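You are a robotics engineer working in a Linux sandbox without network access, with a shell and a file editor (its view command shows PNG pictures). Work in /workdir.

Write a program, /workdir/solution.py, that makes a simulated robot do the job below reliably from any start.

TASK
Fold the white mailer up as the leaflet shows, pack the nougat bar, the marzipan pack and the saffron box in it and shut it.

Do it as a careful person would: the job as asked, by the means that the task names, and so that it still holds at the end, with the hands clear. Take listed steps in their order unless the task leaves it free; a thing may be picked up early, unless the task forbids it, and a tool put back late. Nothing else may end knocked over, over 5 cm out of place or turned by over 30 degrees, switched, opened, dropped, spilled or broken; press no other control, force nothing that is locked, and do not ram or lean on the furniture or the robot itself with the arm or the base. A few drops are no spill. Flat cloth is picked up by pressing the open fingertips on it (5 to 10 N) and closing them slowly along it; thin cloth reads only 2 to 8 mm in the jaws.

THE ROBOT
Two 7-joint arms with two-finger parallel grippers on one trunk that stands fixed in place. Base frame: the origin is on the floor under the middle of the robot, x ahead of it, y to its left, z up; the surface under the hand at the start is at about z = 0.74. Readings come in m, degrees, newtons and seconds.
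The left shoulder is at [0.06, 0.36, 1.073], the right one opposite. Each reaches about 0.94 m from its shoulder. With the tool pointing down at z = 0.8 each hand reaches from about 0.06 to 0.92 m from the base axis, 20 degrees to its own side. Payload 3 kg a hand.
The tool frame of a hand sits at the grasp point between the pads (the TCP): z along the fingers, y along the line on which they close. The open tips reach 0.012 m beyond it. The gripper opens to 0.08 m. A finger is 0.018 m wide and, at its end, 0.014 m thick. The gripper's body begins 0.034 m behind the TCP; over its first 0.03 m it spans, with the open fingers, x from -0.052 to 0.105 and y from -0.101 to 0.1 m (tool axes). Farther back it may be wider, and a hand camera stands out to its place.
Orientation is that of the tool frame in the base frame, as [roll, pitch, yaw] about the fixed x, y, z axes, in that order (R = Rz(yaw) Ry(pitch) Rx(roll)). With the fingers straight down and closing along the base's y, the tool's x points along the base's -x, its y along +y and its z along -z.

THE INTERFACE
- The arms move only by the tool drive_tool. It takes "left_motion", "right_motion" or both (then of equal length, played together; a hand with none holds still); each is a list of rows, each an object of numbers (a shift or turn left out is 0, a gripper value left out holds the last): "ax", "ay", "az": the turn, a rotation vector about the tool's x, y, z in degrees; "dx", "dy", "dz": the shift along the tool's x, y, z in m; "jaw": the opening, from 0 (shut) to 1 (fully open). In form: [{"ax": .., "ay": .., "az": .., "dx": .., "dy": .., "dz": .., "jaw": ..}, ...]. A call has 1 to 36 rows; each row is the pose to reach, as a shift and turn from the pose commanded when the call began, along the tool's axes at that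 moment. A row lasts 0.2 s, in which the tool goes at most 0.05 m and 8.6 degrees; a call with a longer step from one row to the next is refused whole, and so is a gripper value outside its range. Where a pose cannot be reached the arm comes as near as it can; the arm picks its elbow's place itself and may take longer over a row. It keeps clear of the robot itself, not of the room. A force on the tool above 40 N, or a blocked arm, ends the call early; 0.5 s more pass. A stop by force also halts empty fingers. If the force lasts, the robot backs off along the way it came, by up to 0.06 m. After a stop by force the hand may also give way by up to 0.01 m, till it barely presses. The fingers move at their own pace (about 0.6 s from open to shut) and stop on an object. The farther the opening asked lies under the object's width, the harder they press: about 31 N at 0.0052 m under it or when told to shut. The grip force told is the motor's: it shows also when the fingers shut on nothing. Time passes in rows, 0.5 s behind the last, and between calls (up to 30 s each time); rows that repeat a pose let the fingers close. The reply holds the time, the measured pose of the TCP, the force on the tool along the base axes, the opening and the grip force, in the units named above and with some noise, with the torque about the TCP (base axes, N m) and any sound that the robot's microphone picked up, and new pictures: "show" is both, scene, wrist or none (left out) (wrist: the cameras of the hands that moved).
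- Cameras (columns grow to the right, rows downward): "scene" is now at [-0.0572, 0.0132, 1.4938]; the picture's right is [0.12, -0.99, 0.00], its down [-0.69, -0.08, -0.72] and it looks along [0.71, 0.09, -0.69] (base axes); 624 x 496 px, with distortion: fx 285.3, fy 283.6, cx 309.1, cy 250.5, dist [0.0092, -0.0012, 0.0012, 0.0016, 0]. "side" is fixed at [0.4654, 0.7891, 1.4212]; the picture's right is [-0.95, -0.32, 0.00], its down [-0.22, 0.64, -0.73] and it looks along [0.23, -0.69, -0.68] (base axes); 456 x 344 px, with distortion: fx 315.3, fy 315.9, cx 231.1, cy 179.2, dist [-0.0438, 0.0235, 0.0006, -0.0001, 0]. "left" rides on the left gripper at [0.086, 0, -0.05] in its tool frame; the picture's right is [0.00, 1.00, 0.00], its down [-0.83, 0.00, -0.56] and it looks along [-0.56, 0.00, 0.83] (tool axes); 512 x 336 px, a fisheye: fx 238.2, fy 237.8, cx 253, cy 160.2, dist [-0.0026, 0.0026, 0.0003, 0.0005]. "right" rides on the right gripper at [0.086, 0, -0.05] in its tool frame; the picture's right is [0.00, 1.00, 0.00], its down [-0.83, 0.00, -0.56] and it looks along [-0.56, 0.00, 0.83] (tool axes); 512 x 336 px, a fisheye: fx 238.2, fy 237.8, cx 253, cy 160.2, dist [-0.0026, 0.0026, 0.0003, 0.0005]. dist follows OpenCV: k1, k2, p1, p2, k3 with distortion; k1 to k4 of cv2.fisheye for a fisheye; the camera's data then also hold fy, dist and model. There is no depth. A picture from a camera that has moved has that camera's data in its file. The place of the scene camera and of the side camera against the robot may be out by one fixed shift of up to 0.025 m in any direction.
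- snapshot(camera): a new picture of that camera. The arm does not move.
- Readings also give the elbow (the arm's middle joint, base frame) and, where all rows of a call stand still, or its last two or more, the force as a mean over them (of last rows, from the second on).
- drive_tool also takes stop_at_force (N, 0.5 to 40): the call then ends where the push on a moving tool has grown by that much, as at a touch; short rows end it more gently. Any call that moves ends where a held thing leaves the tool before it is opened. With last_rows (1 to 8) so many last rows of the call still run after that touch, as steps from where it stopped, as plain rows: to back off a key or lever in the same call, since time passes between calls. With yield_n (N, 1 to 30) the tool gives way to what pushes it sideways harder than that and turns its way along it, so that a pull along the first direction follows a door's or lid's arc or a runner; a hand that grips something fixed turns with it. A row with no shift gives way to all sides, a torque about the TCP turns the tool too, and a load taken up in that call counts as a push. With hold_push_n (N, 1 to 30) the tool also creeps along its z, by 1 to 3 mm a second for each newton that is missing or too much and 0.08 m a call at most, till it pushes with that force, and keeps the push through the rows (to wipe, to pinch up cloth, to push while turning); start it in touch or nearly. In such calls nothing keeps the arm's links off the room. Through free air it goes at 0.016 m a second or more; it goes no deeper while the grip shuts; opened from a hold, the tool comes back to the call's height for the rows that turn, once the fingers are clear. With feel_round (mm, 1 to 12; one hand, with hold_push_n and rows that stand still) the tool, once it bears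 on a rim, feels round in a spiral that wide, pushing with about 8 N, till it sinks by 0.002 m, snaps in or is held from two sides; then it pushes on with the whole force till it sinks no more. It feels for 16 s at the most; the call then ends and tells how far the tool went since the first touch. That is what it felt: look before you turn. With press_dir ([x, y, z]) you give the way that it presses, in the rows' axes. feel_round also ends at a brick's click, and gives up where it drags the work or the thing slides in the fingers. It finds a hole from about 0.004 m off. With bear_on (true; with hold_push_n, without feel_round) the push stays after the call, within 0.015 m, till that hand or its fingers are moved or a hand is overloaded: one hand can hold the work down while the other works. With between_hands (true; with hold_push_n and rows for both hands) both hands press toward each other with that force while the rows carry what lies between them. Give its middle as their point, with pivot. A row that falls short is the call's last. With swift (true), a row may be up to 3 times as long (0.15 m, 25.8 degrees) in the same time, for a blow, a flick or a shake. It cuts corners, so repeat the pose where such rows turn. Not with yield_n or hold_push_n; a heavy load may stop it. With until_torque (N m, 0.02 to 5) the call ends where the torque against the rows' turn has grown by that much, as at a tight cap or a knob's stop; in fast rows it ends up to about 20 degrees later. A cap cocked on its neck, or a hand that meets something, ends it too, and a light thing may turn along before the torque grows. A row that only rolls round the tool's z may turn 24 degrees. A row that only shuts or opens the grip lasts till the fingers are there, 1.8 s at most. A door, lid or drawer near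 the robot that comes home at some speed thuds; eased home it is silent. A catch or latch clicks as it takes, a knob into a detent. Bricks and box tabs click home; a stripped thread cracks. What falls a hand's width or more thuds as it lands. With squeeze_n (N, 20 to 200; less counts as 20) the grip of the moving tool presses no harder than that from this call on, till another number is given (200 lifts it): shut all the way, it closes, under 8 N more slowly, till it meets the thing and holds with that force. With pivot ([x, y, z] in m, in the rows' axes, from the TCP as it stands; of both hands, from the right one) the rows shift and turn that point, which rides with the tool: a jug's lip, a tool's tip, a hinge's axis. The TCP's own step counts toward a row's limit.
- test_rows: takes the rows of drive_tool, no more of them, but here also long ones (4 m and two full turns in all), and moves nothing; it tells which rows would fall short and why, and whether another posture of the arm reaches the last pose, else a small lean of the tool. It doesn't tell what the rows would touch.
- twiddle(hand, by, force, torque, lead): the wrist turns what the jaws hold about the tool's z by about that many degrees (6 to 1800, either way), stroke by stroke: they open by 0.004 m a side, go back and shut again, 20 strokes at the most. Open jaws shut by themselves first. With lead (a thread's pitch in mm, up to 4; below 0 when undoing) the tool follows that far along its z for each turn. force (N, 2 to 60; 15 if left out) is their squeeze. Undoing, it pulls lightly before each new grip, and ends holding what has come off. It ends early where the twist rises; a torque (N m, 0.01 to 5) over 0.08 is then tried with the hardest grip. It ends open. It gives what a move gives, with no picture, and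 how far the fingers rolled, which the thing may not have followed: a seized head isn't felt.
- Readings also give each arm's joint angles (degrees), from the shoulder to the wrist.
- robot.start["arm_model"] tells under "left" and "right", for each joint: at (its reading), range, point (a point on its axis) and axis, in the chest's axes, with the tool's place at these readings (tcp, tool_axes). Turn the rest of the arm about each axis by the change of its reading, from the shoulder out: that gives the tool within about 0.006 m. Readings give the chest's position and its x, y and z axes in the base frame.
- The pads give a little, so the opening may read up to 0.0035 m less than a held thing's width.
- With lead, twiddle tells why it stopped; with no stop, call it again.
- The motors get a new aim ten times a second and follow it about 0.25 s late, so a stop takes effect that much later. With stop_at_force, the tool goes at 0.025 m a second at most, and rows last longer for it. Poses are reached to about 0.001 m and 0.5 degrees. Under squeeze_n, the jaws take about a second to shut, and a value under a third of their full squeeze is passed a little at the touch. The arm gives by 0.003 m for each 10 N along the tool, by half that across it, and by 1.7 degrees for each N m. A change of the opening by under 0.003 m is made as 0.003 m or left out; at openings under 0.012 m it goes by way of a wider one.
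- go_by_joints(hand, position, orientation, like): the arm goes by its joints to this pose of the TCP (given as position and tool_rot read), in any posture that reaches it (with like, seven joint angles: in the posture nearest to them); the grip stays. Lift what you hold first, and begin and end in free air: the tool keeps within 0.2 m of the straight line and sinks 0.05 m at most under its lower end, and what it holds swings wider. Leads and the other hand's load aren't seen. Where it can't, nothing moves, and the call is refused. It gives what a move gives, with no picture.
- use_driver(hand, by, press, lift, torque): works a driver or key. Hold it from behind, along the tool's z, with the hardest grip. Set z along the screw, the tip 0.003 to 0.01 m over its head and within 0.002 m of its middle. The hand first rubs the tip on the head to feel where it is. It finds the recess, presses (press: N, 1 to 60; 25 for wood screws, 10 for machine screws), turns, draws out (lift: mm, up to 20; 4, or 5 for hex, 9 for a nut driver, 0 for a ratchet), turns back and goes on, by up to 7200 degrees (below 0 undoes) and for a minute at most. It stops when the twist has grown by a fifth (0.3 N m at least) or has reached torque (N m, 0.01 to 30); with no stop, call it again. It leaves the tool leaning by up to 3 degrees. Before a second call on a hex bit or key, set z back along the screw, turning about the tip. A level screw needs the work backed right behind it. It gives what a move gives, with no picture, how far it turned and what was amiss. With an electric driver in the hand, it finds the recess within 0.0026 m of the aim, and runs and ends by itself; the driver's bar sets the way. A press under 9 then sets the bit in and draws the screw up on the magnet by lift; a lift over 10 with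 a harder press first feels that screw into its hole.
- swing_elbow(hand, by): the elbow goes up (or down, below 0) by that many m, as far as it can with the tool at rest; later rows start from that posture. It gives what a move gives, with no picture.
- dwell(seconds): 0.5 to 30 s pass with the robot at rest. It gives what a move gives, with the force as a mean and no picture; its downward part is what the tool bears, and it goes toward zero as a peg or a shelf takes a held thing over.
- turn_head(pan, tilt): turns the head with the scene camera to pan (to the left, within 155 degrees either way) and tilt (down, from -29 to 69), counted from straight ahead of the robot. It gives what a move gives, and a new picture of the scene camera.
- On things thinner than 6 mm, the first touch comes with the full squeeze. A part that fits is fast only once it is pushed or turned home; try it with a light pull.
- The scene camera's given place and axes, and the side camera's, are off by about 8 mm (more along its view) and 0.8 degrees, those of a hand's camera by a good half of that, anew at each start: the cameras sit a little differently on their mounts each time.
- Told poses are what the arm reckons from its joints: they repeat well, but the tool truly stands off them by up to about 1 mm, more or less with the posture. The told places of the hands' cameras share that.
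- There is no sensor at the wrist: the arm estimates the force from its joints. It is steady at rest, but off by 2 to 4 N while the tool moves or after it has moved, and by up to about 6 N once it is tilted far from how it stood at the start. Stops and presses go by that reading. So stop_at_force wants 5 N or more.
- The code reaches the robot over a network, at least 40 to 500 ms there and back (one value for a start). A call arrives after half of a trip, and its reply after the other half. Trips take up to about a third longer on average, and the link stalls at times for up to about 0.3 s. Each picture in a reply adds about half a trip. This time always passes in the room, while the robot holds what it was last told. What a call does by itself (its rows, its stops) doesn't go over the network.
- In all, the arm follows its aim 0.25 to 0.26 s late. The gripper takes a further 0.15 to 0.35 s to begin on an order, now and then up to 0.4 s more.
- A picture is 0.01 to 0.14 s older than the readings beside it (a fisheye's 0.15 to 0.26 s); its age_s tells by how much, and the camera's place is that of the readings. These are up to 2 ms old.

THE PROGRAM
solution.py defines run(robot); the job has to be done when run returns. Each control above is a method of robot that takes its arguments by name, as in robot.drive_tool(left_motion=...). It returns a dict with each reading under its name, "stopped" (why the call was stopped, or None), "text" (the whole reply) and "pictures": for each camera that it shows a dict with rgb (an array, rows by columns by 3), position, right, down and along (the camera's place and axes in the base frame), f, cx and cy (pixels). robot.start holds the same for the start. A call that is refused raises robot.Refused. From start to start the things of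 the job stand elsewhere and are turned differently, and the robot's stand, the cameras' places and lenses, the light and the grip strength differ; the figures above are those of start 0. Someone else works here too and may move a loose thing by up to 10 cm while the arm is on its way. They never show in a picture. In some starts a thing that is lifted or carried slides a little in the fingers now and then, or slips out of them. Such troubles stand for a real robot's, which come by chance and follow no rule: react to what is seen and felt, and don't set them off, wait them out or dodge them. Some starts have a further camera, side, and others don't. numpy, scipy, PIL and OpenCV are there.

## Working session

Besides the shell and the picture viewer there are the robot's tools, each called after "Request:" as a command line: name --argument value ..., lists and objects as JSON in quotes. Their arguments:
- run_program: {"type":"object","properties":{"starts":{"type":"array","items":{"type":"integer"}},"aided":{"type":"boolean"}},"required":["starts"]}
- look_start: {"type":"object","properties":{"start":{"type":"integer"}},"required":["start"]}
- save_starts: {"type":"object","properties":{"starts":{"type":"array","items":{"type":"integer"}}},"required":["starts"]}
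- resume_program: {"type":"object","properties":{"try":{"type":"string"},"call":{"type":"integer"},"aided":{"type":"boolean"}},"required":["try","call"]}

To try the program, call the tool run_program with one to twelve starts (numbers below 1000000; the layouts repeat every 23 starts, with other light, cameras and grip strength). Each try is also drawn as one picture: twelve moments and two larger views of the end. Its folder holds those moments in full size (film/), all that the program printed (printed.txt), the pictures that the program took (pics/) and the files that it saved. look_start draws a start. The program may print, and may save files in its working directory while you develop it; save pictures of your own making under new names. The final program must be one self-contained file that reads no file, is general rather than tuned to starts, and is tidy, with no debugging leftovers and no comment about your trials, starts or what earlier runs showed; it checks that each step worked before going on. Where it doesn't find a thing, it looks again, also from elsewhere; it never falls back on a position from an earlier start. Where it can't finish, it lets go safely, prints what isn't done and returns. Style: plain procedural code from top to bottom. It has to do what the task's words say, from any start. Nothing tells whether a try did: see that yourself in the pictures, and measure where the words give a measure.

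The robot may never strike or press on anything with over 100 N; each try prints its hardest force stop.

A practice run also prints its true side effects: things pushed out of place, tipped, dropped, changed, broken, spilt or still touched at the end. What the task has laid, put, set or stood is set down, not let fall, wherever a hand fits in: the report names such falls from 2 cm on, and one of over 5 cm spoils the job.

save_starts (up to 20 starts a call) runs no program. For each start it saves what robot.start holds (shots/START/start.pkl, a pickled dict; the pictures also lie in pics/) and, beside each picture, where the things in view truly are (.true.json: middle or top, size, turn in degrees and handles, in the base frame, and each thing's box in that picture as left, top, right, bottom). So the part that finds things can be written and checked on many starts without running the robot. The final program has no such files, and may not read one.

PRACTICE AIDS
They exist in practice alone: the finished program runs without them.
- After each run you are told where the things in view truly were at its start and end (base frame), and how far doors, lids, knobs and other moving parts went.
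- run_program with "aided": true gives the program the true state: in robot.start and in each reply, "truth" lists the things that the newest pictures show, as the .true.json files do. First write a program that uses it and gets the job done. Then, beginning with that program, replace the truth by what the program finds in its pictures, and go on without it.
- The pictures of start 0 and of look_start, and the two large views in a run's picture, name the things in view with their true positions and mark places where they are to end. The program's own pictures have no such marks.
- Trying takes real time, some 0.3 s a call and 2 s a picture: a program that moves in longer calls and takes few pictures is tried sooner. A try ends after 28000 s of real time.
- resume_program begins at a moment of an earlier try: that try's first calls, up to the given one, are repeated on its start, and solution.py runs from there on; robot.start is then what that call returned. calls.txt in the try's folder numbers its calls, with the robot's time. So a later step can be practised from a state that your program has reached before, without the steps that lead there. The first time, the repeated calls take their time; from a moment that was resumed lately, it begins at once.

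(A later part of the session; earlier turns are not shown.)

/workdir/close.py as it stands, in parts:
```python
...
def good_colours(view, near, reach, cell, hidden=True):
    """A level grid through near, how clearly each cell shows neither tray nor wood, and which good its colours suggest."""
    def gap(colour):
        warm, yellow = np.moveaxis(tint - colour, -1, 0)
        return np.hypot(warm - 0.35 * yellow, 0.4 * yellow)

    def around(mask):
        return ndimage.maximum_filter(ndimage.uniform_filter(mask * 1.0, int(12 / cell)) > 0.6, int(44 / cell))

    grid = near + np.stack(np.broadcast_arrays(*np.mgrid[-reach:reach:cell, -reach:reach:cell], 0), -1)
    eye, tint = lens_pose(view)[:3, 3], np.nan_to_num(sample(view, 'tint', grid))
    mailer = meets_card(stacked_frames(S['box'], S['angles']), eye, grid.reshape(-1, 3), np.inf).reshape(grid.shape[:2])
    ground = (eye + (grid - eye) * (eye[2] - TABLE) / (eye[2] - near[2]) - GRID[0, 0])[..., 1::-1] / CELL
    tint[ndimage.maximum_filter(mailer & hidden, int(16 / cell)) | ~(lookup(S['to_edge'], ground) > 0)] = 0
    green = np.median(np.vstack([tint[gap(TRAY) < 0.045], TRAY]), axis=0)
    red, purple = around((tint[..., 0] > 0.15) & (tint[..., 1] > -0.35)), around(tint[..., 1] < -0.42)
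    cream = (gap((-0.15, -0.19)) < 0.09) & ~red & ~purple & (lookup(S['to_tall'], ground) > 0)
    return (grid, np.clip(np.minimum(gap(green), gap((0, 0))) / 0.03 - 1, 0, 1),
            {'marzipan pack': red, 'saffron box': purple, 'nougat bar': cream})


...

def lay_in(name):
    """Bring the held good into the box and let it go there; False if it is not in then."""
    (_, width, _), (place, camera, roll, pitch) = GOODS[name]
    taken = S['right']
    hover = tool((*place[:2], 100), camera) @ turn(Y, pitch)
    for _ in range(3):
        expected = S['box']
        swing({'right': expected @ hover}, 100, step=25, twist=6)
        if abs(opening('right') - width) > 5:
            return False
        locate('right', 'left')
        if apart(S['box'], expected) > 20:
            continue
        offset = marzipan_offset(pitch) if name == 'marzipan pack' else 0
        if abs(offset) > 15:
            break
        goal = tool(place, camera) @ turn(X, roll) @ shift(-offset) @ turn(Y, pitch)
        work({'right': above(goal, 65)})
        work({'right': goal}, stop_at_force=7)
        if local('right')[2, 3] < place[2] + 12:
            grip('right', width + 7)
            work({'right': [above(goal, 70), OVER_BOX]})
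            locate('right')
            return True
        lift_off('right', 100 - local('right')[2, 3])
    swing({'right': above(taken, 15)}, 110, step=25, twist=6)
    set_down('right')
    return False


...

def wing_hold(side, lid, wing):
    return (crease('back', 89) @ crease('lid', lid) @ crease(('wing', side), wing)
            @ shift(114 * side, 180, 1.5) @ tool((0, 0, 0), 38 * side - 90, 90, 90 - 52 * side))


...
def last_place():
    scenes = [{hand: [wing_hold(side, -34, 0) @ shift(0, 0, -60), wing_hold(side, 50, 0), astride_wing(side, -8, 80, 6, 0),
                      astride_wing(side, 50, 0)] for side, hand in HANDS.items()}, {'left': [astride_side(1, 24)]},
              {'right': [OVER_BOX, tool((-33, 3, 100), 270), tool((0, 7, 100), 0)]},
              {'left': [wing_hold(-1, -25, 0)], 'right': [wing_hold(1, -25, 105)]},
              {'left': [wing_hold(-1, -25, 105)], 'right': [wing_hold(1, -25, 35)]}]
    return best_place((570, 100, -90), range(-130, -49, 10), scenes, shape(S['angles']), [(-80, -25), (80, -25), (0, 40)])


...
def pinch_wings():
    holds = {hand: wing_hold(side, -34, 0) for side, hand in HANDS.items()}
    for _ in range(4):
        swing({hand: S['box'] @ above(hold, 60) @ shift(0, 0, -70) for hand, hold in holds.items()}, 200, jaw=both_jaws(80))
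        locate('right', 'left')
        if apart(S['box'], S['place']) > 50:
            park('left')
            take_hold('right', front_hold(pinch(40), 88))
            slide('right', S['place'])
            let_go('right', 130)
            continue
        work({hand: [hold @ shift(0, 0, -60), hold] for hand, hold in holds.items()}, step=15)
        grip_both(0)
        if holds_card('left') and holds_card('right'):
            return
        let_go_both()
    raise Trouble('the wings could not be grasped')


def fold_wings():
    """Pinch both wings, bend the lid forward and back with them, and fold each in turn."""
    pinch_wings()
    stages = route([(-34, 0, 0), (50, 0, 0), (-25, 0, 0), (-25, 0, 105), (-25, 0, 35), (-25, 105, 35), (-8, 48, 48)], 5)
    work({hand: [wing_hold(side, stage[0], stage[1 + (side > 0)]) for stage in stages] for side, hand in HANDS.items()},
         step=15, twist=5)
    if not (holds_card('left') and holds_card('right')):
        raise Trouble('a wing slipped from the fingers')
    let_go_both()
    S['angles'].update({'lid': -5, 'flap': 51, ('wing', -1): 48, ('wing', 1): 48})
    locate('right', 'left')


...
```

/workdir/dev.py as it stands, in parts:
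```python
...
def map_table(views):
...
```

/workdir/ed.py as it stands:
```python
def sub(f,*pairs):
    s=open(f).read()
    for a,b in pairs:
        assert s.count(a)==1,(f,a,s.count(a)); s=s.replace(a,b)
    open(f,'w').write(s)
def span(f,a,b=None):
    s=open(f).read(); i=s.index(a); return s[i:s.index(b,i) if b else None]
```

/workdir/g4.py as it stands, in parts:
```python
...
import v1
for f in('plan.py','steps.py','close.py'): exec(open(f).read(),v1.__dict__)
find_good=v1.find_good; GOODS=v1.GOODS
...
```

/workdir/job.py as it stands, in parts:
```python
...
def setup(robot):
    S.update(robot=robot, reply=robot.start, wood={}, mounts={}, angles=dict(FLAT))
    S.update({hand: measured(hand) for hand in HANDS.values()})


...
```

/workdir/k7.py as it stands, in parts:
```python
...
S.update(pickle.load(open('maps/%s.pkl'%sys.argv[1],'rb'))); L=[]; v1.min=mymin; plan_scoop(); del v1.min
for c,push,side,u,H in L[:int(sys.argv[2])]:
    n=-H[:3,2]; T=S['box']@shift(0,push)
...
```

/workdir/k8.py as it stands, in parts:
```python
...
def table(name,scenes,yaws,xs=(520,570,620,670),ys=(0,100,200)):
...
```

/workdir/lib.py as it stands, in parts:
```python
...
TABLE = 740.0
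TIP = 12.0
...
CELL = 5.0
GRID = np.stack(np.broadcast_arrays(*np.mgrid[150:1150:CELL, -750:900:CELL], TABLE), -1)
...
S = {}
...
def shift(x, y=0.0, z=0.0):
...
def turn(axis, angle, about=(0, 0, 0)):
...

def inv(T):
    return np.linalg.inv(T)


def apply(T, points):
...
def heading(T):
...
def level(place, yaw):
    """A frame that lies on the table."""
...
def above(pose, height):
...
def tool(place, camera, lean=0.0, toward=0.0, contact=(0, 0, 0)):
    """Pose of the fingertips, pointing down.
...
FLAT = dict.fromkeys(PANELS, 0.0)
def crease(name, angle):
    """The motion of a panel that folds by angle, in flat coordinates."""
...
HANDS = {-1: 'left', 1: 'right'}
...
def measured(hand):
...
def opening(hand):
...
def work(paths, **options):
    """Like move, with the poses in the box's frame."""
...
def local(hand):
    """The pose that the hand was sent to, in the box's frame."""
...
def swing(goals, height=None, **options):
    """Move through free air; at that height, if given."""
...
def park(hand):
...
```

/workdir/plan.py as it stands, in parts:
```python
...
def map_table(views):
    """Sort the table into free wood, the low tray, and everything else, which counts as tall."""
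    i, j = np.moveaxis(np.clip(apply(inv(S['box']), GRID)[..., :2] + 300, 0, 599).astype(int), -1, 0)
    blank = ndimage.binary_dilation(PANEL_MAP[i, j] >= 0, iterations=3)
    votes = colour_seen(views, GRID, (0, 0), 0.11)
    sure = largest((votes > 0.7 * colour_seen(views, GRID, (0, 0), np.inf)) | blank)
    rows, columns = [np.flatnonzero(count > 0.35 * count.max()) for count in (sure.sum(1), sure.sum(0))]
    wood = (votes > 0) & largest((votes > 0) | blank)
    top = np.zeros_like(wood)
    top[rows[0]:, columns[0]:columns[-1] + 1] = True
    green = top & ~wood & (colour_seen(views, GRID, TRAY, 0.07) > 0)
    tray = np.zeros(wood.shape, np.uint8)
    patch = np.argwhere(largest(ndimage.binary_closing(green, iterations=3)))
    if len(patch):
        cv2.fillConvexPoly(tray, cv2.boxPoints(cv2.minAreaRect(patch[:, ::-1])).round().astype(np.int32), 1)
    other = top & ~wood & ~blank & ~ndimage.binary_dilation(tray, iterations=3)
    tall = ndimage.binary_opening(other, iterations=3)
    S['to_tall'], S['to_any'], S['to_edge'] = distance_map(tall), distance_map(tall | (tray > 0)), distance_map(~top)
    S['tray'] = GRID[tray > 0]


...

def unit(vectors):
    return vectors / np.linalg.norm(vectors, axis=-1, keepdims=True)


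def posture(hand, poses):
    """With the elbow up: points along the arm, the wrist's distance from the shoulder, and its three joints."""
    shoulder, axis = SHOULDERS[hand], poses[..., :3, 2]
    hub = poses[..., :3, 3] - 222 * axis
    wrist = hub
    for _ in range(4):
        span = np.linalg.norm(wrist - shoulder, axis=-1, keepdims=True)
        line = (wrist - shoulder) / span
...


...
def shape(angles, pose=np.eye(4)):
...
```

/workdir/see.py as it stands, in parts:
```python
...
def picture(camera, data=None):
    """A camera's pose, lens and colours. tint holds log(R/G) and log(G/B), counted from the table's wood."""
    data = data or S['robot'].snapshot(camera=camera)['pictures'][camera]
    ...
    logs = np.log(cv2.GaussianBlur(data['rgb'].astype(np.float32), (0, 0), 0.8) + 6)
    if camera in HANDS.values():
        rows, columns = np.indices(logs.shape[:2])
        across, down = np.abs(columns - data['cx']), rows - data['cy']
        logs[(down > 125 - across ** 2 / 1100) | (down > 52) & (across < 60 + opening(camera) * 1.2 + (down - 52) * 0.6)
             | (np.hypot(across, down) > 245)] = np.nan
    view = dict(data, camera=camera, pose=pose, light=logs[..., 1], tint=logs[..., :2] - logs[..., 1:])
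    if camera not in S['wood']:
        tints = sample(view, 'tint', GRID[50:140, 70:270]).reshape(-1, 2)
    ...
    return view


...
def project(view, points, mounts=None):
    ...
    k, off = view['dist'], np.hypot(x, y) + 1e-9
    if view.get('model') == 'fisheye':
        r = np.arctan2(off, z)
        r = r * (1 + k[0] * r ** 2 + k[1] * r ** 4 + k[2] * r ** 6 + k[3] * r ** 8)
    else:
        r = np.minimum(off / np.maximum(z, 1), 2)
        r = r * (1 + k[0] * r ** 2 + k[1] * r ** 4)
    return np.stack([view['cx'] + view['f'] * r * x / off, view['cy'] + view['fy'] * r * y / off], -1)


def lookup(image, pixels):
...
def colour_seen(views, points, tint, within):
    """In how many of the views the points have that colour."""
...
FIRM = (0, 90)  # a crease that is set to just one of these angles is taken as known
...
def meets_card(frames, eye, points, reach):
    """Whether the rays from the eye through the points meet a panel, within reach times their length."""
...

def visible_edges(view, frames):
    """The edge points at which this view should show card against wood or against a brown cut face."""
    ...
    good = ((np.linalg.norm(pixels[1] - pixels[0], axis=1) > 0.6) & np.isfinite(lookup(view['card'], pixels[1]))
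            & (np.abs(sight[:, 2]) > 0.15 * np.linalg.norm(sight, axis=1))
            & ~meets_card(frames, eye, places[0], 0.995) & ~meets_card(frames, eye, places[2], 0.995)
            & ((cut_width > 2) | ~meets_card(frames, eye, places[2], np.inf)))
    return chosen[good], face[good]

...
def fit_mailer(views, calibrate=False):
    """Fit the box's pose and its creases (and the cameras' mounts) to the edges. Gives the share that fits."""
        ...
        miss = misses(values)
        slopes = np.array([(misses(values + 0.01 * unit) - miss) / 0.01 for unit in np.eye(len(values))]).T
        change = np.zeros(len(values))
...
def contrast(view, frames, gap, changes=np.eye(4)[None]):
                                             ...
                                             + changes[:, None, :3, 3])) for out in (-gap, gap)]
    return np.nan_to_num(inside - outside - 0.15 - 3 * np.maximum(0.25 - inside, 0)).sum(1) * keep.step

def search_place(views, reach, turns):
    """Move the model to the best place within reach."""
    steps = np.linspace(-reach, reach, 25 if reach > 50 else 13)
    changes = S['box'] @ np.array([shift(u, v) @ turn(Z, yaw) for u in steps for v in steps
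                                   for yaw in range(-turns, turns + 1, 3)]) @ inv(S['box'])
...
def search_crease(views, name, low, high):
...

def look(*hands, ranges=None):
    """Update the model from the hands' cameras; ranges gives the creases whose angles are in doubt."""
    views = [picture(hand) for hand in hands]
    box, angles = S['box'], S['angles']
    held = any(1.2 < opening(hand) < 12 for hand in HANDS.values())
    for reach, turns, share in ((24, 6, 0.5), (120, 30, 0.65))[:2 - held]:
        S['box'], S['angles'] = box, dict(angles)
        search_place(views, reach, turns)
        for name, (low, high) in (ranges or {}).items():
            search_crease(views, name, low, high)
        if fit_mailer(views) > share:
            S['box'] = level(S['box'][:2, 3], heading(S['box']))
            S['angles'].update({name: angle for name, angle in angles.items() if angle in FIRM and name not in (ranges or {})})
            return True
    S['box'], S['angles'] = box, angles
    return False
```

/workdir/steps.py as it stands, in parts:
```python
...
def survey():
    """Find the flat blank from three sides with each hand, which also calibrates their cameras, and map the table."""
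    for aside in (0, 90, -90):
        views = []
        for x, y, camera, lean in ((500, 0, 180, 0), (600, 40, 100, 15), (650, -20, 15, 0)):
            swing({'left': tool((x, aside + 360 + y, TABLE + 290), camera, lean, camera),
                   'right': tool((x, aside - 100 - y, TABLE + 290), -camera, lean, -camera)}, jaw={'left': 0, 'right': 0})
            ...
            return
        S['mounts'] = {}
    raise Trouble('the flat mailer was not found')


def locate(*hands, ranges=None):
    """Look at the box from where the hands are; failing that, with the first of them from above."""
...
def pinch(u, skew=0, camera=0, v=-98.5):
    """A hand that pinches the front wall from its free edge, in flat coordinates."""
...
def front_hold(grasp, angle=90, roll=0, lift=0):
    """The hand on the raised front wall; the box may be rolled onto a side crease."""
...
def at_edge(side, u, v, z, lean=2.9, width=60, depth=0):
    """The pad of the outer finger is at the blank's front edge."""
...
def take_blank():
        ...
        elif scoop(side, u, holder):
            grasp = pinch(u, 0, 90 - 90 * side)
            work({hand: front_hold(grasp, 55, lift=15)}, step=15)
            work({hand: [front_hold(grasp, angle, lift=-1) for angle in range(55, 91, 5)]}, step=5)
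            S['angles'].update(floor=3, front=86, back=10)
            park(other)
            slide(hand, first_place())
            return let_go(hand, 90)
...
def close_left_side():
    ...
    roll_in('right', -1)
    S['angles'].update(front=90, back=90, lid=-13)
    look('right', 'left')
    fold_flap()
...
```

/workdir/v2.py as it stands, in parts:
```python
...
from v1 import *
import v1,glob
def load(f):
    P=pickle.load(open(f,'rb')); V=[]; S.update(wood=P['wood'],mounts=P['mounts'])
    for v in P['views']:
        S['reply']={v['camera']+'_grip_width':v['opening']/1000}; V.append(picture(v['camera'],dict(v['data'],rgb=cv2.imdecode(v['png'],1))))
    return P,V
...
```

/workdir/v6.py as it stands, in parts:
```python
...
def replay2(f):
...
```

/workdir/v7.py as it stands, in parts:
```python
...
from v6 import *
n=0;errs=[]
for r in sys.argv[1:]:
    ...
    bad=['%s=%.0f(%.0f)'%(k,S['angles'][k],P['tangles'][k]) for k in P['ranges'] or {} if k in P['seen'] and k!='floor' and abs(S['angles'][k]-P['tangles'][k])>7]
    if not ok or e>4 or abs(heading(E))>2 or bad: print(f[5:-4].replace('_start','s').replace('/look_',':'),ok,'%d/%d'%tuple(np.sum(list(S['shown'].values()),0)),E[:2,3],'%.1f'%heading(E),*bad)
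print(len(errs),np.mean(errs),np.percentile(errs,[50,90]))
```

View /workdir/m.png

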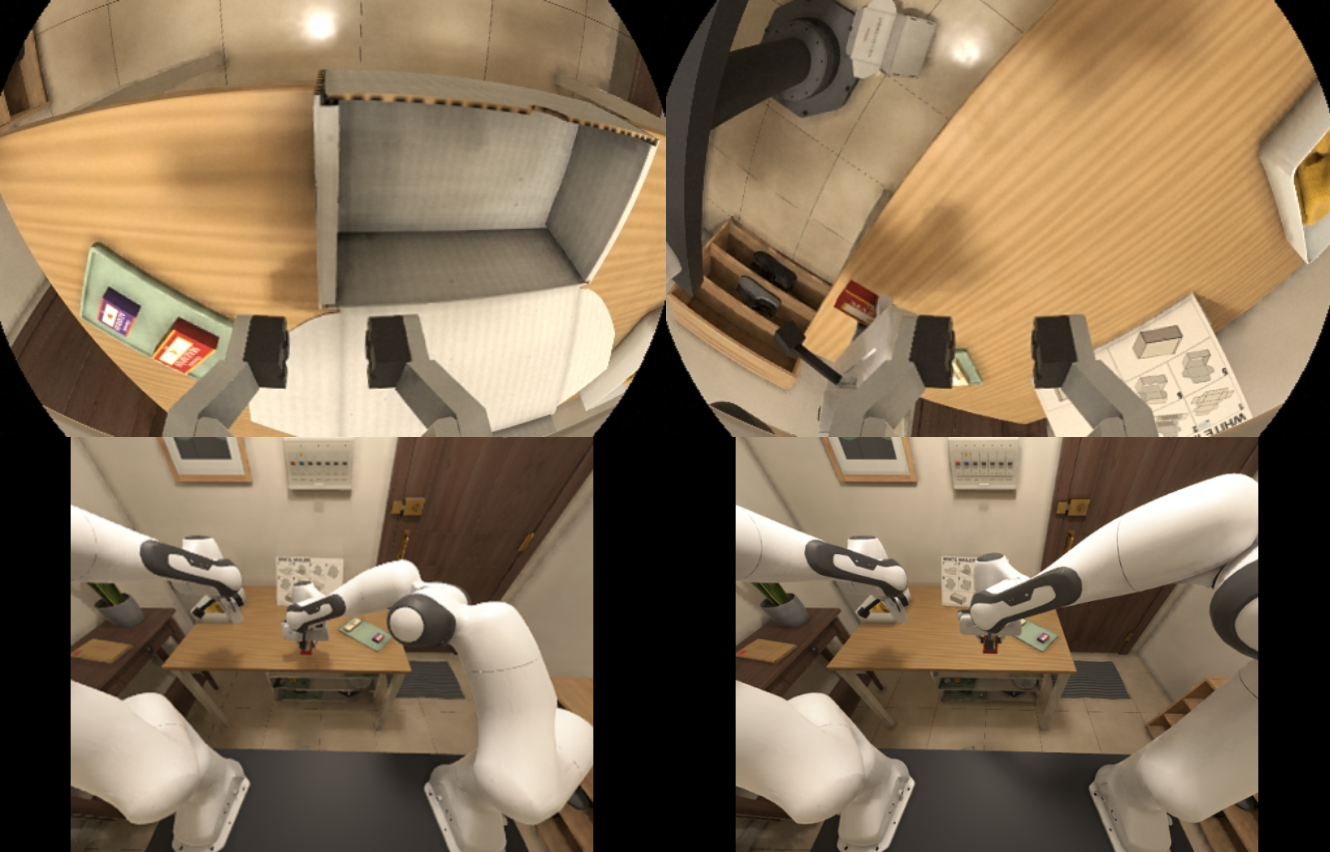

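```bash
cd /workdir; python3 m2.py 097; python3 k7.py 16 5; python3 k7.py 11 3; python3 p2.py 14 | tail -2
```

```text
c12.4 push0 side-1 u70 lean18 az90 l0.4:11.2(sp414 tw158 be15 ro77 x357 f536) 580.0
c12.4 push0 side-1 u70 lean18 az65 l0.4:11.2(sp414 tw158 be15 ro77 x357 f536) 556.0
c12.5 push0 side-1 u70 lean18 az40 l0.4:11.2(sp414 tw158 be15 ro77 x357 f536) 533.0
c13.0 push0 side-1 u70 lean35 az40 any14 l0.4:11.2(sp414 tw158 be15 ro77 x357 f536) 539.0
c13.9 push0 side-1 u70 lean35 az-0 r0.0:1.0(sp535 tw103 be16 ro53 x512 f665) l0.4:11.2(sp414 tw158 be15 ro77 x357 f536) gap0:163 526.0
c2.6 push0 side1 u70 lean35 az180 r0.4:2.3(sp662 tw35 be68 ro-220 x686 f819) 442.0
c3.0 push0 side1 u40 lean35 az180 r0.4:2.8(sp636 tw36 be65 ro-223 x663 f811) 442.0
c3.6 push120 side-1 u40 lean35 az90  661.0
(570, 100, -90) nominal: any-45 tall-46 l0.1:2.1(sp416 tw-112 be56 ro-214 x470 f817) r0.1:5.9(sp470 tw136 be45 ro-216 x473 f655) | chosen [438. 172.] -90 any10 tall5 l0.1:5.2(sp303 tw-103 be63 ro-222 x350 f835) r0.1:12.9(sp412 tw159 be45 ro133 x357 f534) l1.0:0.9(sp390 tw0 be16 ro37 x363 f583) l4.0:0.7(sp341 tw74 be17 ro94 x390 f731)
3.4214394092559814
```

```bash
cd /workdir; sed -i 's/for c,push,side,u,H in L\[:int(sys.argv\[2\])\]:/for c,push,side,u,H in [o for o in L if not sys.argv[3:] or o[2]==int(sys.argv[3])][:int(sys.argv[2])]:/' k7.py; python3 k7.py 16 4 1; python3 k7.py 3 2 1;python3 k7.py 3 2 -1; python3 k7.py 2 2 1; cat > k9.py <<'E'
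from p2 import *
S.update(pickle.load(open('maps/%s.pkl'%sys.argv[1],'rb'))); T=S['box']; print(T[:2,3],heading(T))
for side,u in((1,70),(1,-70),(-1,70),(-1,-40)):
    h=HANDS[side]
    print(h,u,*[np.round(posture(h,T@P)[1:]).astype(int) for P in [at_edge(side,u,-150,0),at_edge(side,u,-135,9.5,30,80),at_edge(side,u,-78,104),at_edge(side,u,-51,138,38,0,20),front_hold(pinch(u,0,90-90*side),55)]])
E
python3 k9.py 16; python3 k9.py 3; sed -n 10,32p runs/096_start2/moves.txt | cut -c1-170 | tail -11; grep -h "scoop\|take_blank" runs/087_start3/moves.txt | cut -c1-170 | tail -9;  grep -h plan runs/08[78]_start3/log.txt
```

```text
c79.4 push0 side1 u70 lean35 az180 gap0:117 644.0
c109.2 push0 side1 u70 lean35 az140 tall29 l0.0:57.0(sp722 tw-25 be94 ro43 x673 f717) gap0:123 719.0
c242.6 push0 side1 u70 lean18 az-180 gap0:90 633.0
c253.9 push0 side1 u40 lean35 az140 tall29 l0.0:57.0(sp722 tw-25 be94 ro43 x673 f717) gap0:96 719.0
c208.4 push0 side1 u70 lean35 az90 tall10 l0.0:48.8(sp721 tw8 be104 ro-12 x728 f821) gap0:102 718.0
c234.9 push0 side1 u70 lean18 az90 gap0:91 650.0
c8.1 push0 side-1 u40 lean18 az0 l0.0:6.8(sp316 tw-65 be2 ro-185 x398 f701) 677.0
c8.4 push0 side-1 u40 lean35 az40 l0.0:6.8(sp316 tw-65 be2 ro-185 x398 f701) 688.0
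c1.3 push0 side1 u70 lean35 az180 gap0:156 636.0
c19.0 push0 side1 u70 lean18 az140 tall30 gap0:135 677.0
[499.4  45.2] -124.1685297597495
right 70 [439 -10  18   7] [461 -53  39  49] [430  -6  30  -4] [448 -56  48  43] [464 -58  43  52]
right -70 [575  -5  34   3] [587 -42  48  35] [569  -4  43  -4] [577 -48  56  32] [589 -47  51  38]
left 70 [349   7   4 -73] [414 154  10  72] [401   1  25 -79] [438 123   6  40] [414 158  15  77]
left -40 [342  -3   3 -96] [ 411 -172    9   96] [394   0  24 -93] [ 436 -147    4  120] [ 410 -173   14   94]
[571.2 282.6] -123.5553725708623
right 70 [672  -4  50   7] [684 -34  63  27] [660  -3  56   1] [673 -41  69  25] [685 -38  66  29]
right -70 [810  -3  70   5] [819 -30  78  17] [800  -3  77   0] [808 -38  83  13] [819 -35  79  18]
left 70 [ 304 -125    2  120] [ 359 -141   16  110] [ 348   -3   22 -112] [ 370 -127   13  129] [ 360 -145   21  106]
left -40 [ 357  -16    6 -140] [ 396 -114   18  125] [ 396   -4   25 -125] [ 395 -105   18 -220] [ 399 -120   22  120]
31 grip/let_go l[-222  468  279] F[0 1 0] w0 r[ 70 -57  43] F[ 0 -1 -1] w30 [ 18  -4 -44 128  -3  55 -25] [  10   46   26   99  -28   42 -110] 
32 back_off/let_go l[-221  467  279] F[ 0  1 -2] w0 r[ 70 -57 133] F[ 1 -1  0] w30 [ 18  -4 -44 128  -3  55 -25] [   6   37   30  100  -23   49 -113] 
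33 swing/fold_front l[ 30 194 153] F[-1  2 -1] w0 r[ 60 -91 130] F[0 0 0] w46 [  23   27  -19  108   32   56 -125] [   3   32   31  109  -22   45 -114] 
37 fold_front/play l[ 30 196  41] F[ 0  1 -1] w0 r[  52 -110  130] F[ 0  0 -1] w46 [  20   39  -16  106   40   47 -132] [   3   32   31  109  -22   45 -114] 
38 fold_front/play l[ 30 195  12] F[0 1 1] w0 r[  52 -109  130] F[ 0  0 -1] w46 [  20   43  -16  105   43   46 -134] [   3   32   31  109  -22   45 -114] 
39 bear_on/fold_front l[ 30 195   6] F[-10  -3  25] w0 r[  52 -110  130] F[ 0  0 -1] w46 [  19   44  -16  104   43   45 -134] [   3   32   31  109  -22   45 -114] 
40 fold_front/play l[ 30 195   6] F[-10  -3  26] w0 r[ 39 -91  62] F[0 0 0] w46 [  19   44  -16  104   43   45 -134] [   8   41   28  106  -28   40 -111] 
41 fold_front/play l[ 31 196   6] F[-7 -1 24] w0 r[40  7 58] F[ 2 -6  4] w35 [  19   44  -15  104   43   45 -134] [  18   53   27   83  -28   51 -109] 
42 fold_front/play l[ 33 202   6] F[-5  8 23] w0 r[43 12 29] F[  1 -20  10] w38 [  19   44  -16  104   42   44 -134] [  20   58   25   78  -29   52 -108] 
43 fold_front/play l[ 33 202   6] F[-5  7 24] w0 r[ 40 -55  96] F[ 0 -1  0] w34 [  19   44  -16  104   42   44 -134] [  10   41   29   99  -26   47 -111] 
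44 fold_front/play l[ 33 202   6] F[-2  8 23] w0 r[ 60 -89 130] F[-1 -1  0] w34 [  19   44  -16  104   42   44 -134] [   5   36   31  103  -24   48 -115] 
10 swing/take_blank l[ -70 -104  132] F[-2 -1 -2] w60 r[-40 170 172] F[-1  2  0] w0 [   4    5   -8  146    5   28 -133] [  24   66   29   54  -22   31 -192] 
14 scoop/take_blank l[ -71 -102   11] F[-2 -2 -1] w60 r[-39 170  40] F[0 3 2] w0 [   0   25   -3  142   16   11 -141] [  29   86   29   35  -22   29 -197] 
15 scoop/take_blank l[ -70 -103    4] F[-2 -1  0] w60 r[-37 169  24] F[-1  3  1] w0 [   0   27   -2  142   16   10 -141] [  32   93   29   23  -18   33 -201] 
9 plan 0 -1 -70 [ 0.6 -0.   0.8]
9 plan 0 -1 40 [0.3 0.  1. ]
```

```bash
cd /workdir; ls runs/097_start14 | grep "pack_goods\|fold_wings\|pinch"; python3 v6.py 097_start14:17 097_start14:33 | cut -c1-400; cat > m3.py <<'E'
from m1 import *
from v2 import load
for r in sys.argv[1:]:
    f=glob.glob('runs/%s*/look_01_survey.pkl'%r)[0]; P,V=load(f); S['box']=P['box']; o=[]
    for v in V:
        w=colour_seen([v],GRID,(0,0),0.11)[:,110:190]; seen=colour_seen([v],GRID,(0,0),np.inf)[:,110:190]
        fr=w.sum(1)/(seen.sum(1)+1); k=np.flatnonzero(fr>0.4); o.append('%d:%d'%(v['pose'][0,3],GRID[k[0],0,0] if len(k) else 0))
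    map_table(V); print(r,*o,'map',GRID[np.flatnonzero(S['to_edge'][:,150]>0)[0],0,0])
E
python3 m3.py 097_start10 097_start14 097_start16 097_start11 096_start2 096_start8 087_start3
```

```text
look_17_pack_goods.pkl
look_33_pinch_wings.pkl
look_34_pinch_wings.pkl
look_35_pinch_wings.pkl
look_36_pinch_wings.pkl
look_37_fold_wings.pkl
mark_fold_wings.pkl
mark_pack_goods.pkl
097_start10 414:515 412:480 581:345 583:520 733:520 733:345 498:520 501:520 map 520.0
097_start14 413:330 413:380 582:270 583:270 733:270 734:265 527:450 470:430 map 270.0
097_start16 414:335 412:335 582:320 583:320 732:325 735:325 395:325 370:320 map 320.0
097_start11 413:725 413:685 582:755 582:690 731:680 734:675 498:690 312:705 map 410.0
096_start2 413:370 412:370 582:365 583:365 732:370 734:365 485:400 389:370 map 370.0
096_start8 414:335 413:375 581:290 583:320 732:325 734:325 373:320 388:325 map 320.0
087_start3 412:375 413:370 581:305 583:370 734:370 735:370 467:390 462:395 map 370.0Traceback (most recent call last):
  File "/workdir/v6.py", line 10, in <module>
    r,n=a.split(':'); f=glob.glob('runs/%s*/look_%02d_*'%(r,int(n)))[0]; P,V,ok=replay2(f); E=inv(P['tfloor'])@S['box']
                                                                                ~~~~~~~^^^
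  File "/workdir/v6.py", line 6, in replay2
    ok=look(*[v['camera'] for v in V],ranges=P['ranges']); v1.picture=pic; return P,V,ok
  File "<string>", line 239, in look
  File "<string>", line 239, in <genexpr>
  File "<string>", line 158, in opening
KeyError: 'right_grip_width'
```

View /workdir/m.png

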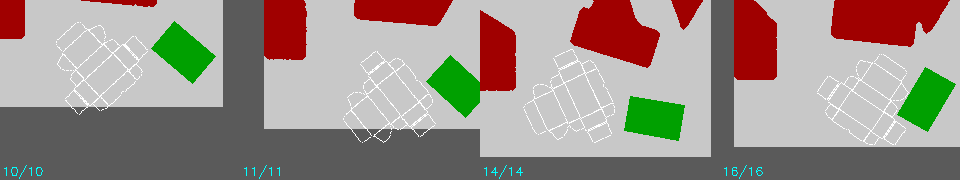

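```bash
cd /workdir; python3 - <<'E'
from ed import *
sub('see.py',("""    view = dict(data, camera=camera, pose=pose, light=logs[..., 1], tint=logs[..., :2] - logs[..., 1:])
""","""    view = dict(data, camera=camera, pose=pose, tint=logs[..., :2] - logs[..., 1:],
                other_hand=measured('left' if camera == 'right' else 'right'))
"""),
("""    if camera in HANDS.values():
        rows, columns = np.indices(logs.shape[:2])
        across, down = np.abs(columns - data['cx']), rows - data['cy']
        logs[(down > 125 - across ** 2 / 1100) | (down > 52) & (across < 60 + opening(camera) * 1.2 + (down - 52) * 0.6)
             | (np.hypot(across, down) > 245)] = np.nan
""","""    rows, columns = np.indices(logs.shape[:2])
    across, down = np.abs(columns - data['cx']), rows - data['cy']
    own_hand = (down > 125 - across ** 2 / 1100) | (down > 52) & (across < 60 + opening(camera) * 1.2 + (down - 52) * 0.6)
    logs[own_hand | (np.hypot(across, down) > 245)] = np.nan
"""),
('''"""A camera's pose, lens''','''"""A hand camera's pose, lens'''),
(span('see.py',"    if view.get('model')","    return np.stack([view['cx']"),"""    r = np.arctan2(off, z)
    r = r * (1 + k[0] * r ** 2 + k[1] * r ** 4 + k[2] * r ** 6 + k[3] * r ** 8)
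"""),
("""def visible_edges(view, frames):""",'''HAND_BALLS = np.array([(0, -25, -25, 25), (0, 25, -25, 25), (0, -68, -75, 45), (0, 0, -75, 50), (0, 68, -75, 45),
                       (85, 0, -65, 35), (0, 0, -150, 60), (0, 0, -230, 65)])


def meets_hand(pose, eye, points):
    """Whether the rays from the eye through the points meet the hand that is at this pose."""
    balls = apply(pose, HAND_BALLS[:, :3]) - eye
    along = np.maximum(unit(points - eye) @ balls.T, 0)
    return ((balls ** 2).sum(1) - along ** 2 < HAND_BALLS[:, 3] ** 2).any(1)


def visible_edges(view, frames):'''),
("""            & (np.abs(sight[:, 2]) > 0.15 * np.linalg.norm(sight, axis=1))
""","""            & (np.abs(sight[:, 2]) > 0.15 * np.linalg.norm(sight, axis=1)) & ~meets_hand(view['other_hand'], eye, places[1])
"""))
sub('plan.py',(span('plan.py','def unit(','def posture('),''))
sub('lib.py',("def inv(T):",'''def unit(vectors):
    return vectors / np.linalg.norm(vectors, axis=-1, keepdims=True)


def inv(T):'''))
sub('see.py',("for unit in np.eye(len(values))","for nudge in np.eye(len(values))"),("0.01 * unit)","0.01 * nudge)"))
sub('v2.py',("S['reply']={v['camera']+'_grip_width':v['opening']/1000};","S['reply']={h+k:x for h,(T,w) in P['hands'].items() for k,x in(('_grip_width',w/1000),('_position',(T@shift(0,0,-TIP))[:3,3]/1000),('_tool_rot',Rotation.from_matrix(T[:3,:3]).as_euler('xyz',degrees=True)))}|{v['camera']+'_grip_width':v['opening']/1000};"))
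sub('steps.py',("""            grasp = pinch(u, 0, 90 - 90 * side)
            work({hand: front_hold(grasp, 55, lift=15)}, step=15)
""","""            grasp = pinch(u, 0, 90 - 90 * side)
            park(other)
            work({hand: front_hold(grasp, 55, lift=15)}, step=15)
"""),("""back=10)
            park(other)
""","""back=10)
"""))
sub('close.py',("""def lay_in(name):""",'''def carry_round_lid():
    """From behind the box, bring the right hand to its side, clear of the open lid."""
    u, v, _ = local('right')[:3, 3]
    for aside in ((max(abs(u), 230), v), (230, 10)) if v > 20 else ():
        place = apply(S['box'], (np.copysign(aside[0], u), aside[1], 100))
        swing({'right': shift(place - S['right'][:3, 3]) @ S['right']}, 100, step=25)


def lay_in(name):'''),
("""    hover = tool((*place[:2], 100), camera) @ turn(Y, pitch)
""","""    hover = tool((*place[:2], 100), camera) @ turn(Y, pitch)
    carry_round_lid()
"""),
("swing({'right': above(taken, 15)}, 110, step=25, twist=6)","swing({'right': above(taken, 15)}, 215, step=25, twist=6)"),
("""def wing_hold(side, lid, wing):
    return (crease('back', 89) @ crease('lid', lid) @ crease(('wing', side), wing)
            @ shift(114 * side, 180, 1.5)""","""def wing_hold(side, lid, wing, under=0):
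    return (crease('back', 89) @ crease('lid', lid) @ crease(('wing', side), wing)
            @ shift(114 * side, 180, 1.5 - under)"""),
("holds = {hand: wing_hold(side, -34, 0) for side, hand in HANDS.items()}","holds = {hand: wing_hold(side, -34, 0, 22) for side, hand in HANDS.items()}"),
("above(hold, 60) @ shift(0, 0, -70)","above(hold, 75) @ shift(0, 0, -70)"),
("""        work({hand: [hold @ shift(0, 0, -60), hold] for hand, hold in holds.items()}, step=15)
""","""        work({hand: [holds[hand] @ shift(0, 0, -60), holds[hand], wing_hold(side, -34, 0)] for side, hand in HANDS.items()}, step=15)
"""),
("[wing_hold(side, -34, 0) @ shift(0, 0, -60),","[wing_hold(side, -34, 0, 22) @ shift(0, 0, -60),"),
("""('wing', 1): 48})
    locate('right', 'left')""","""('wing', 1): 48})
    look('right', 'left')"""))
E
python3 v7.py 097 096; python3 v6.py 097_start14:17 097_start14:37 | cut -c1-400
```

```text
097s10:12_close_left_side True 67/74 [4.5 0.6] -0.4
097s10:16_ears_in True 84/112 [0.4 1.5] -0.1 ('back ear', 1)=66(89)
097s14:17_pack_goods True 55/91 [ 0.2 23.2] -0.1
097s14:37_fold_wings False 96/218 [ 0.9 -0.6] 0.7
096s10:08_ears_in True 126/157 [0.7 0.8] -0.1 ('back ear', -1)=81(61)
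096s2:10_take_flap True 137/165 [ 5.5 -3.1] 0.7
096s2:13_fold_flap True 69/71 [-5.5  1.9] -0.2
096s2:16_ears_in True 109/115 [ 0.5 -1.5] 0.5 ('back ear', 1)=66(88)
096s2:17_ears_in True 106/110 [ 1.1 -0.5] 0.2 ('back ear', 1)=66(92)
096s2:40_shut_lid True 87/93 [0.1 0.5] 0.1 lid=-14(88)
096s2:42_shut_lid True 69/85 [0.8 1. ] -0.2 lid=65(91)
096s8:13_close_left_side True 52/97 [17.1  0.8] -0.3
096s8:17_ears_in True 100/114 [2. 0.] 0.3 ('front ear', 1)=69(88) ('back ear', 1)=64(88)
096s8:18_ears_in True 108/114 [ 1.6 -0.3] 0.1 ('back ear', 1)=64(92)
096s8:40_shut_lid True 86/98 [-1.2  1.6] 0.1 lid=46(90)
096s8:42_shut_lid True 68/84 [-1.2  1.3] 0.3 lid=64(90)
124 1.7361496840797193 [1.4 3. ]
097_start14:17 True [ 0.2 23.2] -0.1 floor:0/2@0(0) front:29/56@90(89) louter:1/1@90(90) ltop:15/17@90(89) lwing:0/5@0(1) rtop:10/10@90(92)
097_start14:37 False [ 0.9 -0.6] 0.7 floor:3/18@0(0) lid:1/19@-5(-49) flap:1/17@51(49) lfrontear:0/9@90(90) louter:17/20@90(90) ltop:17/17@90(90) linner:17/17@90(90) lwing:10/24@48(49) rfrontear:1/1@90(90) router:15/19@90(90) rtop:5/17@90(92) rinner:3/16@90(88) rwing:6/24@48(47)
```

View /workdir/m.png

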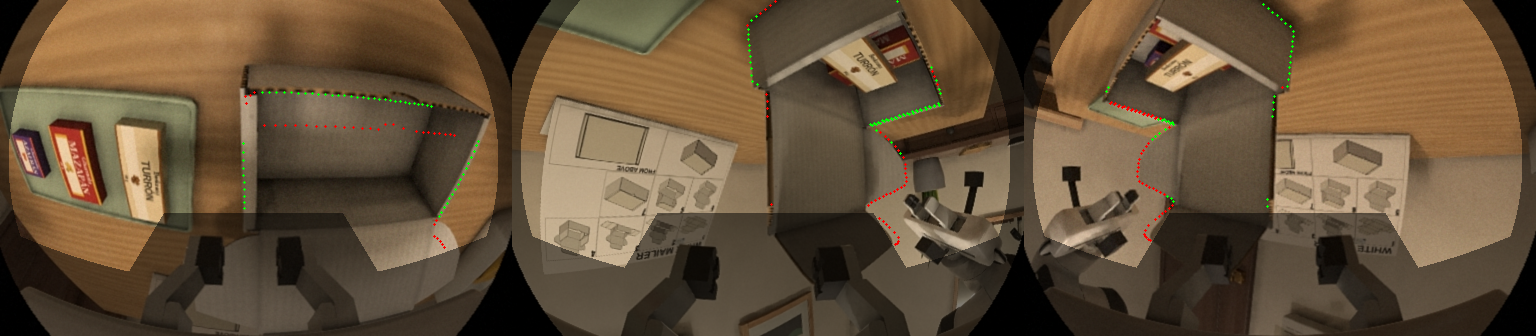

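```bash
cd /workdir; python3 - <<'E'
from ed import *
sub('see.py',(span('see.py','def look('),'''def look(*hands, ranges=None):
    """Update the model from the hands' cameras; ranges gives the creases whose angles are in doubt."""
    views = [picture(hand) for hand in hands]
    box, angles, ranges = S['box'], S['angles'], ranges or {}
    held = any(1.2 < opening(hand) < 12 for hand in HANDS.values())
    best = (0.5, box, angles)
    for reach, turns, handicap in ((6, 0, 0), (24, 6, 0.05), (120, 30, 0.15))[:3 - held]:
        S['box'], S['angles'] = box, dict(angles)
        search_place(views, reach, turns)
        for name, (low, high) in ranges.items():
            search_crease(views, name, low, high)
        share = fit_mailer(views) - handicap
        if share > best[0]:
            firm = {name: angle for name, angle in angles.items() if angle in FIRM and name not in ranges}
            best = (share, level(S['box'][:2, 3], heading(S['box'])), S['angles'] | firm)
        if share > 0.78:
            break
    share, S['box'], S['angles'] = best
    return share > 0.5
'''),
("    steps = np.linspace(-reach, reach, 25 if reach > 50 else 13)\n","    steps = np.arange(-reach, reach + 1, 10 if reach > 50 else 4)\n"),
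("np.nan_to_num(inside - outside - 0.15 - 3 *","np.nan_to_num(np.minimum(inside - outside, 0.45) - 0.15 - 3 *"),
("""def visible_edges(view, frames):""",'''def on_table(layer, eye, points):
    """A map's values where the rays from the eye through the points meet the table."""
    drop = np.maximum(eye[2] - points[..., 2:], 1)
    ground = eye + (points - eye) * (eye[2] - TABLE) / drop
    return lookup(S[layer], (ground - GRID[0, 0])[..., 1::-1] / CELL)


def visible_edges(view, frames):'''),
("""            & ((cut_width > 2) | ~meets_card(frames, eye, places[2], np.inf)))""",
"""            & ((cut_width > 2) | ~meets_card(frames, eye, places[2], np.inf) & (on_table('to_bare', eye, places[2]) > 0)))"""))
sub('see.py',("((6, 0, 0), (24","((4, 0, 0), (24"))
sub('plan.py',("    S['tray'] = GRID[tray > 0]","    S['to_bare'], S['tray'] = np.minimum(S['to_any'], S['to_edge']), GRID[tray > 0]"))
sub('steps.py',("""    for aside in (0, 90, -90):
        views = []
""","""    for aside in (0, 90, -90):
        S.update(mounts={}, angles=dict(FLAT), to_bare=np.ones(GRID.shape[:2]))
        views = []
"""),("""            return
        S['mounts'] = {}
""","""            return
"""),("""    S['angles'].update(front=90, back=90, lid=-13)
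""","""    S['box'] = S['box'] @ shift(0, -8)  # the hand at the flap pushes the box ahead a little
    S['angles'].update(front=90, back=90, lid=-13)
"""))
sub('job.py',(", mounts={}, angles=dict(FLAT))",")"))
sub('close.py',("""    ground = (eye + (grid - eye) * (eye[2] - TABLE) / (eye[2] - near[2]) - GRID[0, 0])[..., 1::-1] / CELL
""",""),("lookup(S['to_edge'], ground)","on_table('to_edge', eye, grid)"),("lookup(S['to_tall'], ground)","on_table('to_tall', eye, grid)"))
sub('v2.py',("    for v in P['views']:","""    m='maps/%d.pkl'%(int(f.split('start')[1].split('/')[0])%23); S['to_bare']=np.ones(GRID.shape[:2])
    if os.path.exists(m) and 'survey' not in f: M=pickle.load(open(m,'rb')); S.update(M,to_bare=np.minimum(M['to_any'],M['to_edge']))
    for v in P['views']:"""),("import v1,glob","import v1,glob,os"))
sub('v7.py',("'%d/%d'%tuple(np.sum(list(S['shown'].values()),0))","'%.2f'%max(SH)"),("    P,V,ok=replay2(f);","    SH.clear(); P,V,ok=replay2(f); low.append(max(SH));"),("n=0;errs=[]","""n=0;errs=[];SH=[];low=[];_f=v1.fit_mailer
def fm(*a): SH.append(_f(*a)); return SH[-1]
v1.fit_mailer=fm"""),("[50,90]))","[50,90]),np.sort(low)[:12]*100)"),("if not ok or","if not ok or max(SH)<0.65 or"))
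E
time python3 v7.py 097 096 095 094 093 092 091
```

```text
097s10:11_close_left_side True 0.65 [1.5 0.7] 0.3 ('outer', -1)=15(0)
097s10:14_fold_right_ears True 0.55 [-1.4 -0.7] 0.6
097s10:15_fold_right_ears True 0.63 [0.4 0.9] -0.0
097s14:35_pinch_wings True 0.79 [ 6.  -0.5] 0.0
097s14:37_fold_wings True 0.65 [-0.  -0.4] -0.3
096s10:03_fold_front True 0.84 [ 0.4 -0.1] -0.2 front=63(48)
096s10:08_ears_in True 0.79 [0.8 0.9] -0.1 ('back ear', -1)=79(61)
096s10:11_close_left_side True 0.79 [1. 1.] 0.4 ('outer', -1)=9(0)
096s2:03_fold_front True 0.91 [2.2 0.7] 0.2 front=65(48)
096s2:10_take_flap True 0.83 [ 5.6 -3. ] 0.6
096s2:13_fold_flap True 0.97 [-5.5  1.9] -0.2
096s2:16_ears_in True 0.92 [ 0.6 -0.5] 0.1 ('back ear', 1)=66(88)
096s2:17_ears_in True 0.98 [ 1.2 -0.1] 0.1 ('back ear', 1)=66(92)
096s2:40_shut_lid True 0.78 [0.6 1.1] -0.1 lid=60(88)
096s2:42_shut_lid True 0.81 [0.8 1. ] -0.2 lid=65(91)
096s2:43_tuck_flap True 0.64 [1.1 0.2] -0.1
096s2:44_shut_lid True 0.92 [0.6 1.7] -0.0 lid=74(91)
096s8:03_fold_front True 0.99 [0.5 0.6] 0.2 front=65(47)
096s8:14_fold_flap True 0.72 [-3.3  4.7] -1.2
096s8:17_ears_in True 0.94 [ 1.2 -0.3] 0.3 ('back ear', 1)=60(88)
096s8:18_ears_in True 0.94 [ 1.6 -0.3] 0.1 ('back ear', 1)=64(92)
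096s8:35_pinch_wings True 0.62 [ 0.6 -0.2] 0.7
096s8:40_shut_lid True 0.90 [-1.3  1.2] 0.3 lid=65(90)
096s8:41_tuck_flap True 0.63 [-0.5  1.6] 0.4
096s8:42_shut_lid True 0.93 [-1.2  1.3] 0.3 lid=66(90)
096s8:43_tuck_flap True 0.63 [-0.7  0.9] 0.1
096s8:44_shut_lid True 0.92 [-1.4  1.3] 0.3 lid=65(91)
094s3:32_tuck_wings True 0.62 [-4.  -0.3] 0.3
093s3:31_fold_wings True 0.81 [-0.9 -1.1] 2.4
091s3:08_ears_in True 0.75 [1.4 0.5] 0.4 ('front ear', -1)=73(83)
091s3:15_ears_in True 0.82 [1.2 0.8] -0.3 ('front ear', 1)=70(87) ('back ear', 1)=58(88)
155 1.4781069591499123 [1.3 2.9] [55.  61.6 61.8 63.2 63.2 63.3 63.9 64.6 65.1 65.1 65.3 69.2]
real	0m52.189s
user	0m50.612s
sys	0m0.841s
```

```bash
cd /workdir; python3 - <<'E'
from ed import *
sub('see.py',("""        for name, (low, high) in ranges.items():
            search_crease(views, name, low, high)
        share = fit_mailer(views) - handicap
""","""        if ranges:
            fit_mailer(views)
            S['angles'] = angles | {name: S['angles'][name] for name in angles if name in ranges or name == 'floor'}
        for name, (low, high) in ranges.items():
            search_crease(views, name, low, high)
        share = fit_mailer(views) - handicap
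"""))
E
time python3 v7.py 097 096 095 094 093 092 091 | grep -v "shut_lid\|back ear', 1"
```

```text
097s10:11_close_left_side True 0.71 [2.  1.1] 0.2 ('outer', -1)=12(0)
097s10:14_fold_right_ears False 0.55 [0.9 0.2] -0.6
097s10:15_fold_right_ears True 0.63 [0.4 0.9] -0.0
097s14:11_close_left_side True 0.88 [2.4 4.1] 0.2
097s14:35_pinch_wings True 0.79 [ 6.  -0.5] 0.0
097s14:37_fold_wings True 0.65 [-0.  -0.4] -0.3
096s2:10_take_flap True 0.84 [ 5.4 -2.8] 0.5
096s2:13_fold_flap True 0.97 [-5.6  1.3] -0.1
096s2:43_tuck_flap True 0.64 [1.1 0.2] -0.1
096s8:12_close_left_side True 0.83 [3.2 5.5] -0.1
096s8:14_fold_flap True 0.72 [-3.7  4.7] -1.2
096s8:35_pinch_wings True 0.62 [ 0.6 -0.2] 0.7
096s8:41_tuck_flap True 0.63 [-0.5  1.6] 0.4
096s8:43_tuck_flap True 0.63 [-0.7  0.9] 0.1
094s3:32_tuck_wings True 0.62 [-4.  -0.3] 0.3
093s3:31_fold_wings True 0.81 [-0.9 -1.1] 2.4
091s3:08_ears_in True 0.75 [1.4 0.5] 0.4 ('front ear', -1)=73(83)
091s3:12_fold_flap True 1.00 [-3.8  1.3] 0.1
155 1.5157839285306567 [1.3 3. ] [55.  61.6 61.8 63.2 63.2 63.3 63.9 64.6 65.1 65.3 70.3 70.9]
real	0m57.053s
user	0m55.501s
sys	0m0.594s
```

```bash
cd /workdir; ./mk
```

```text
(no output)
```

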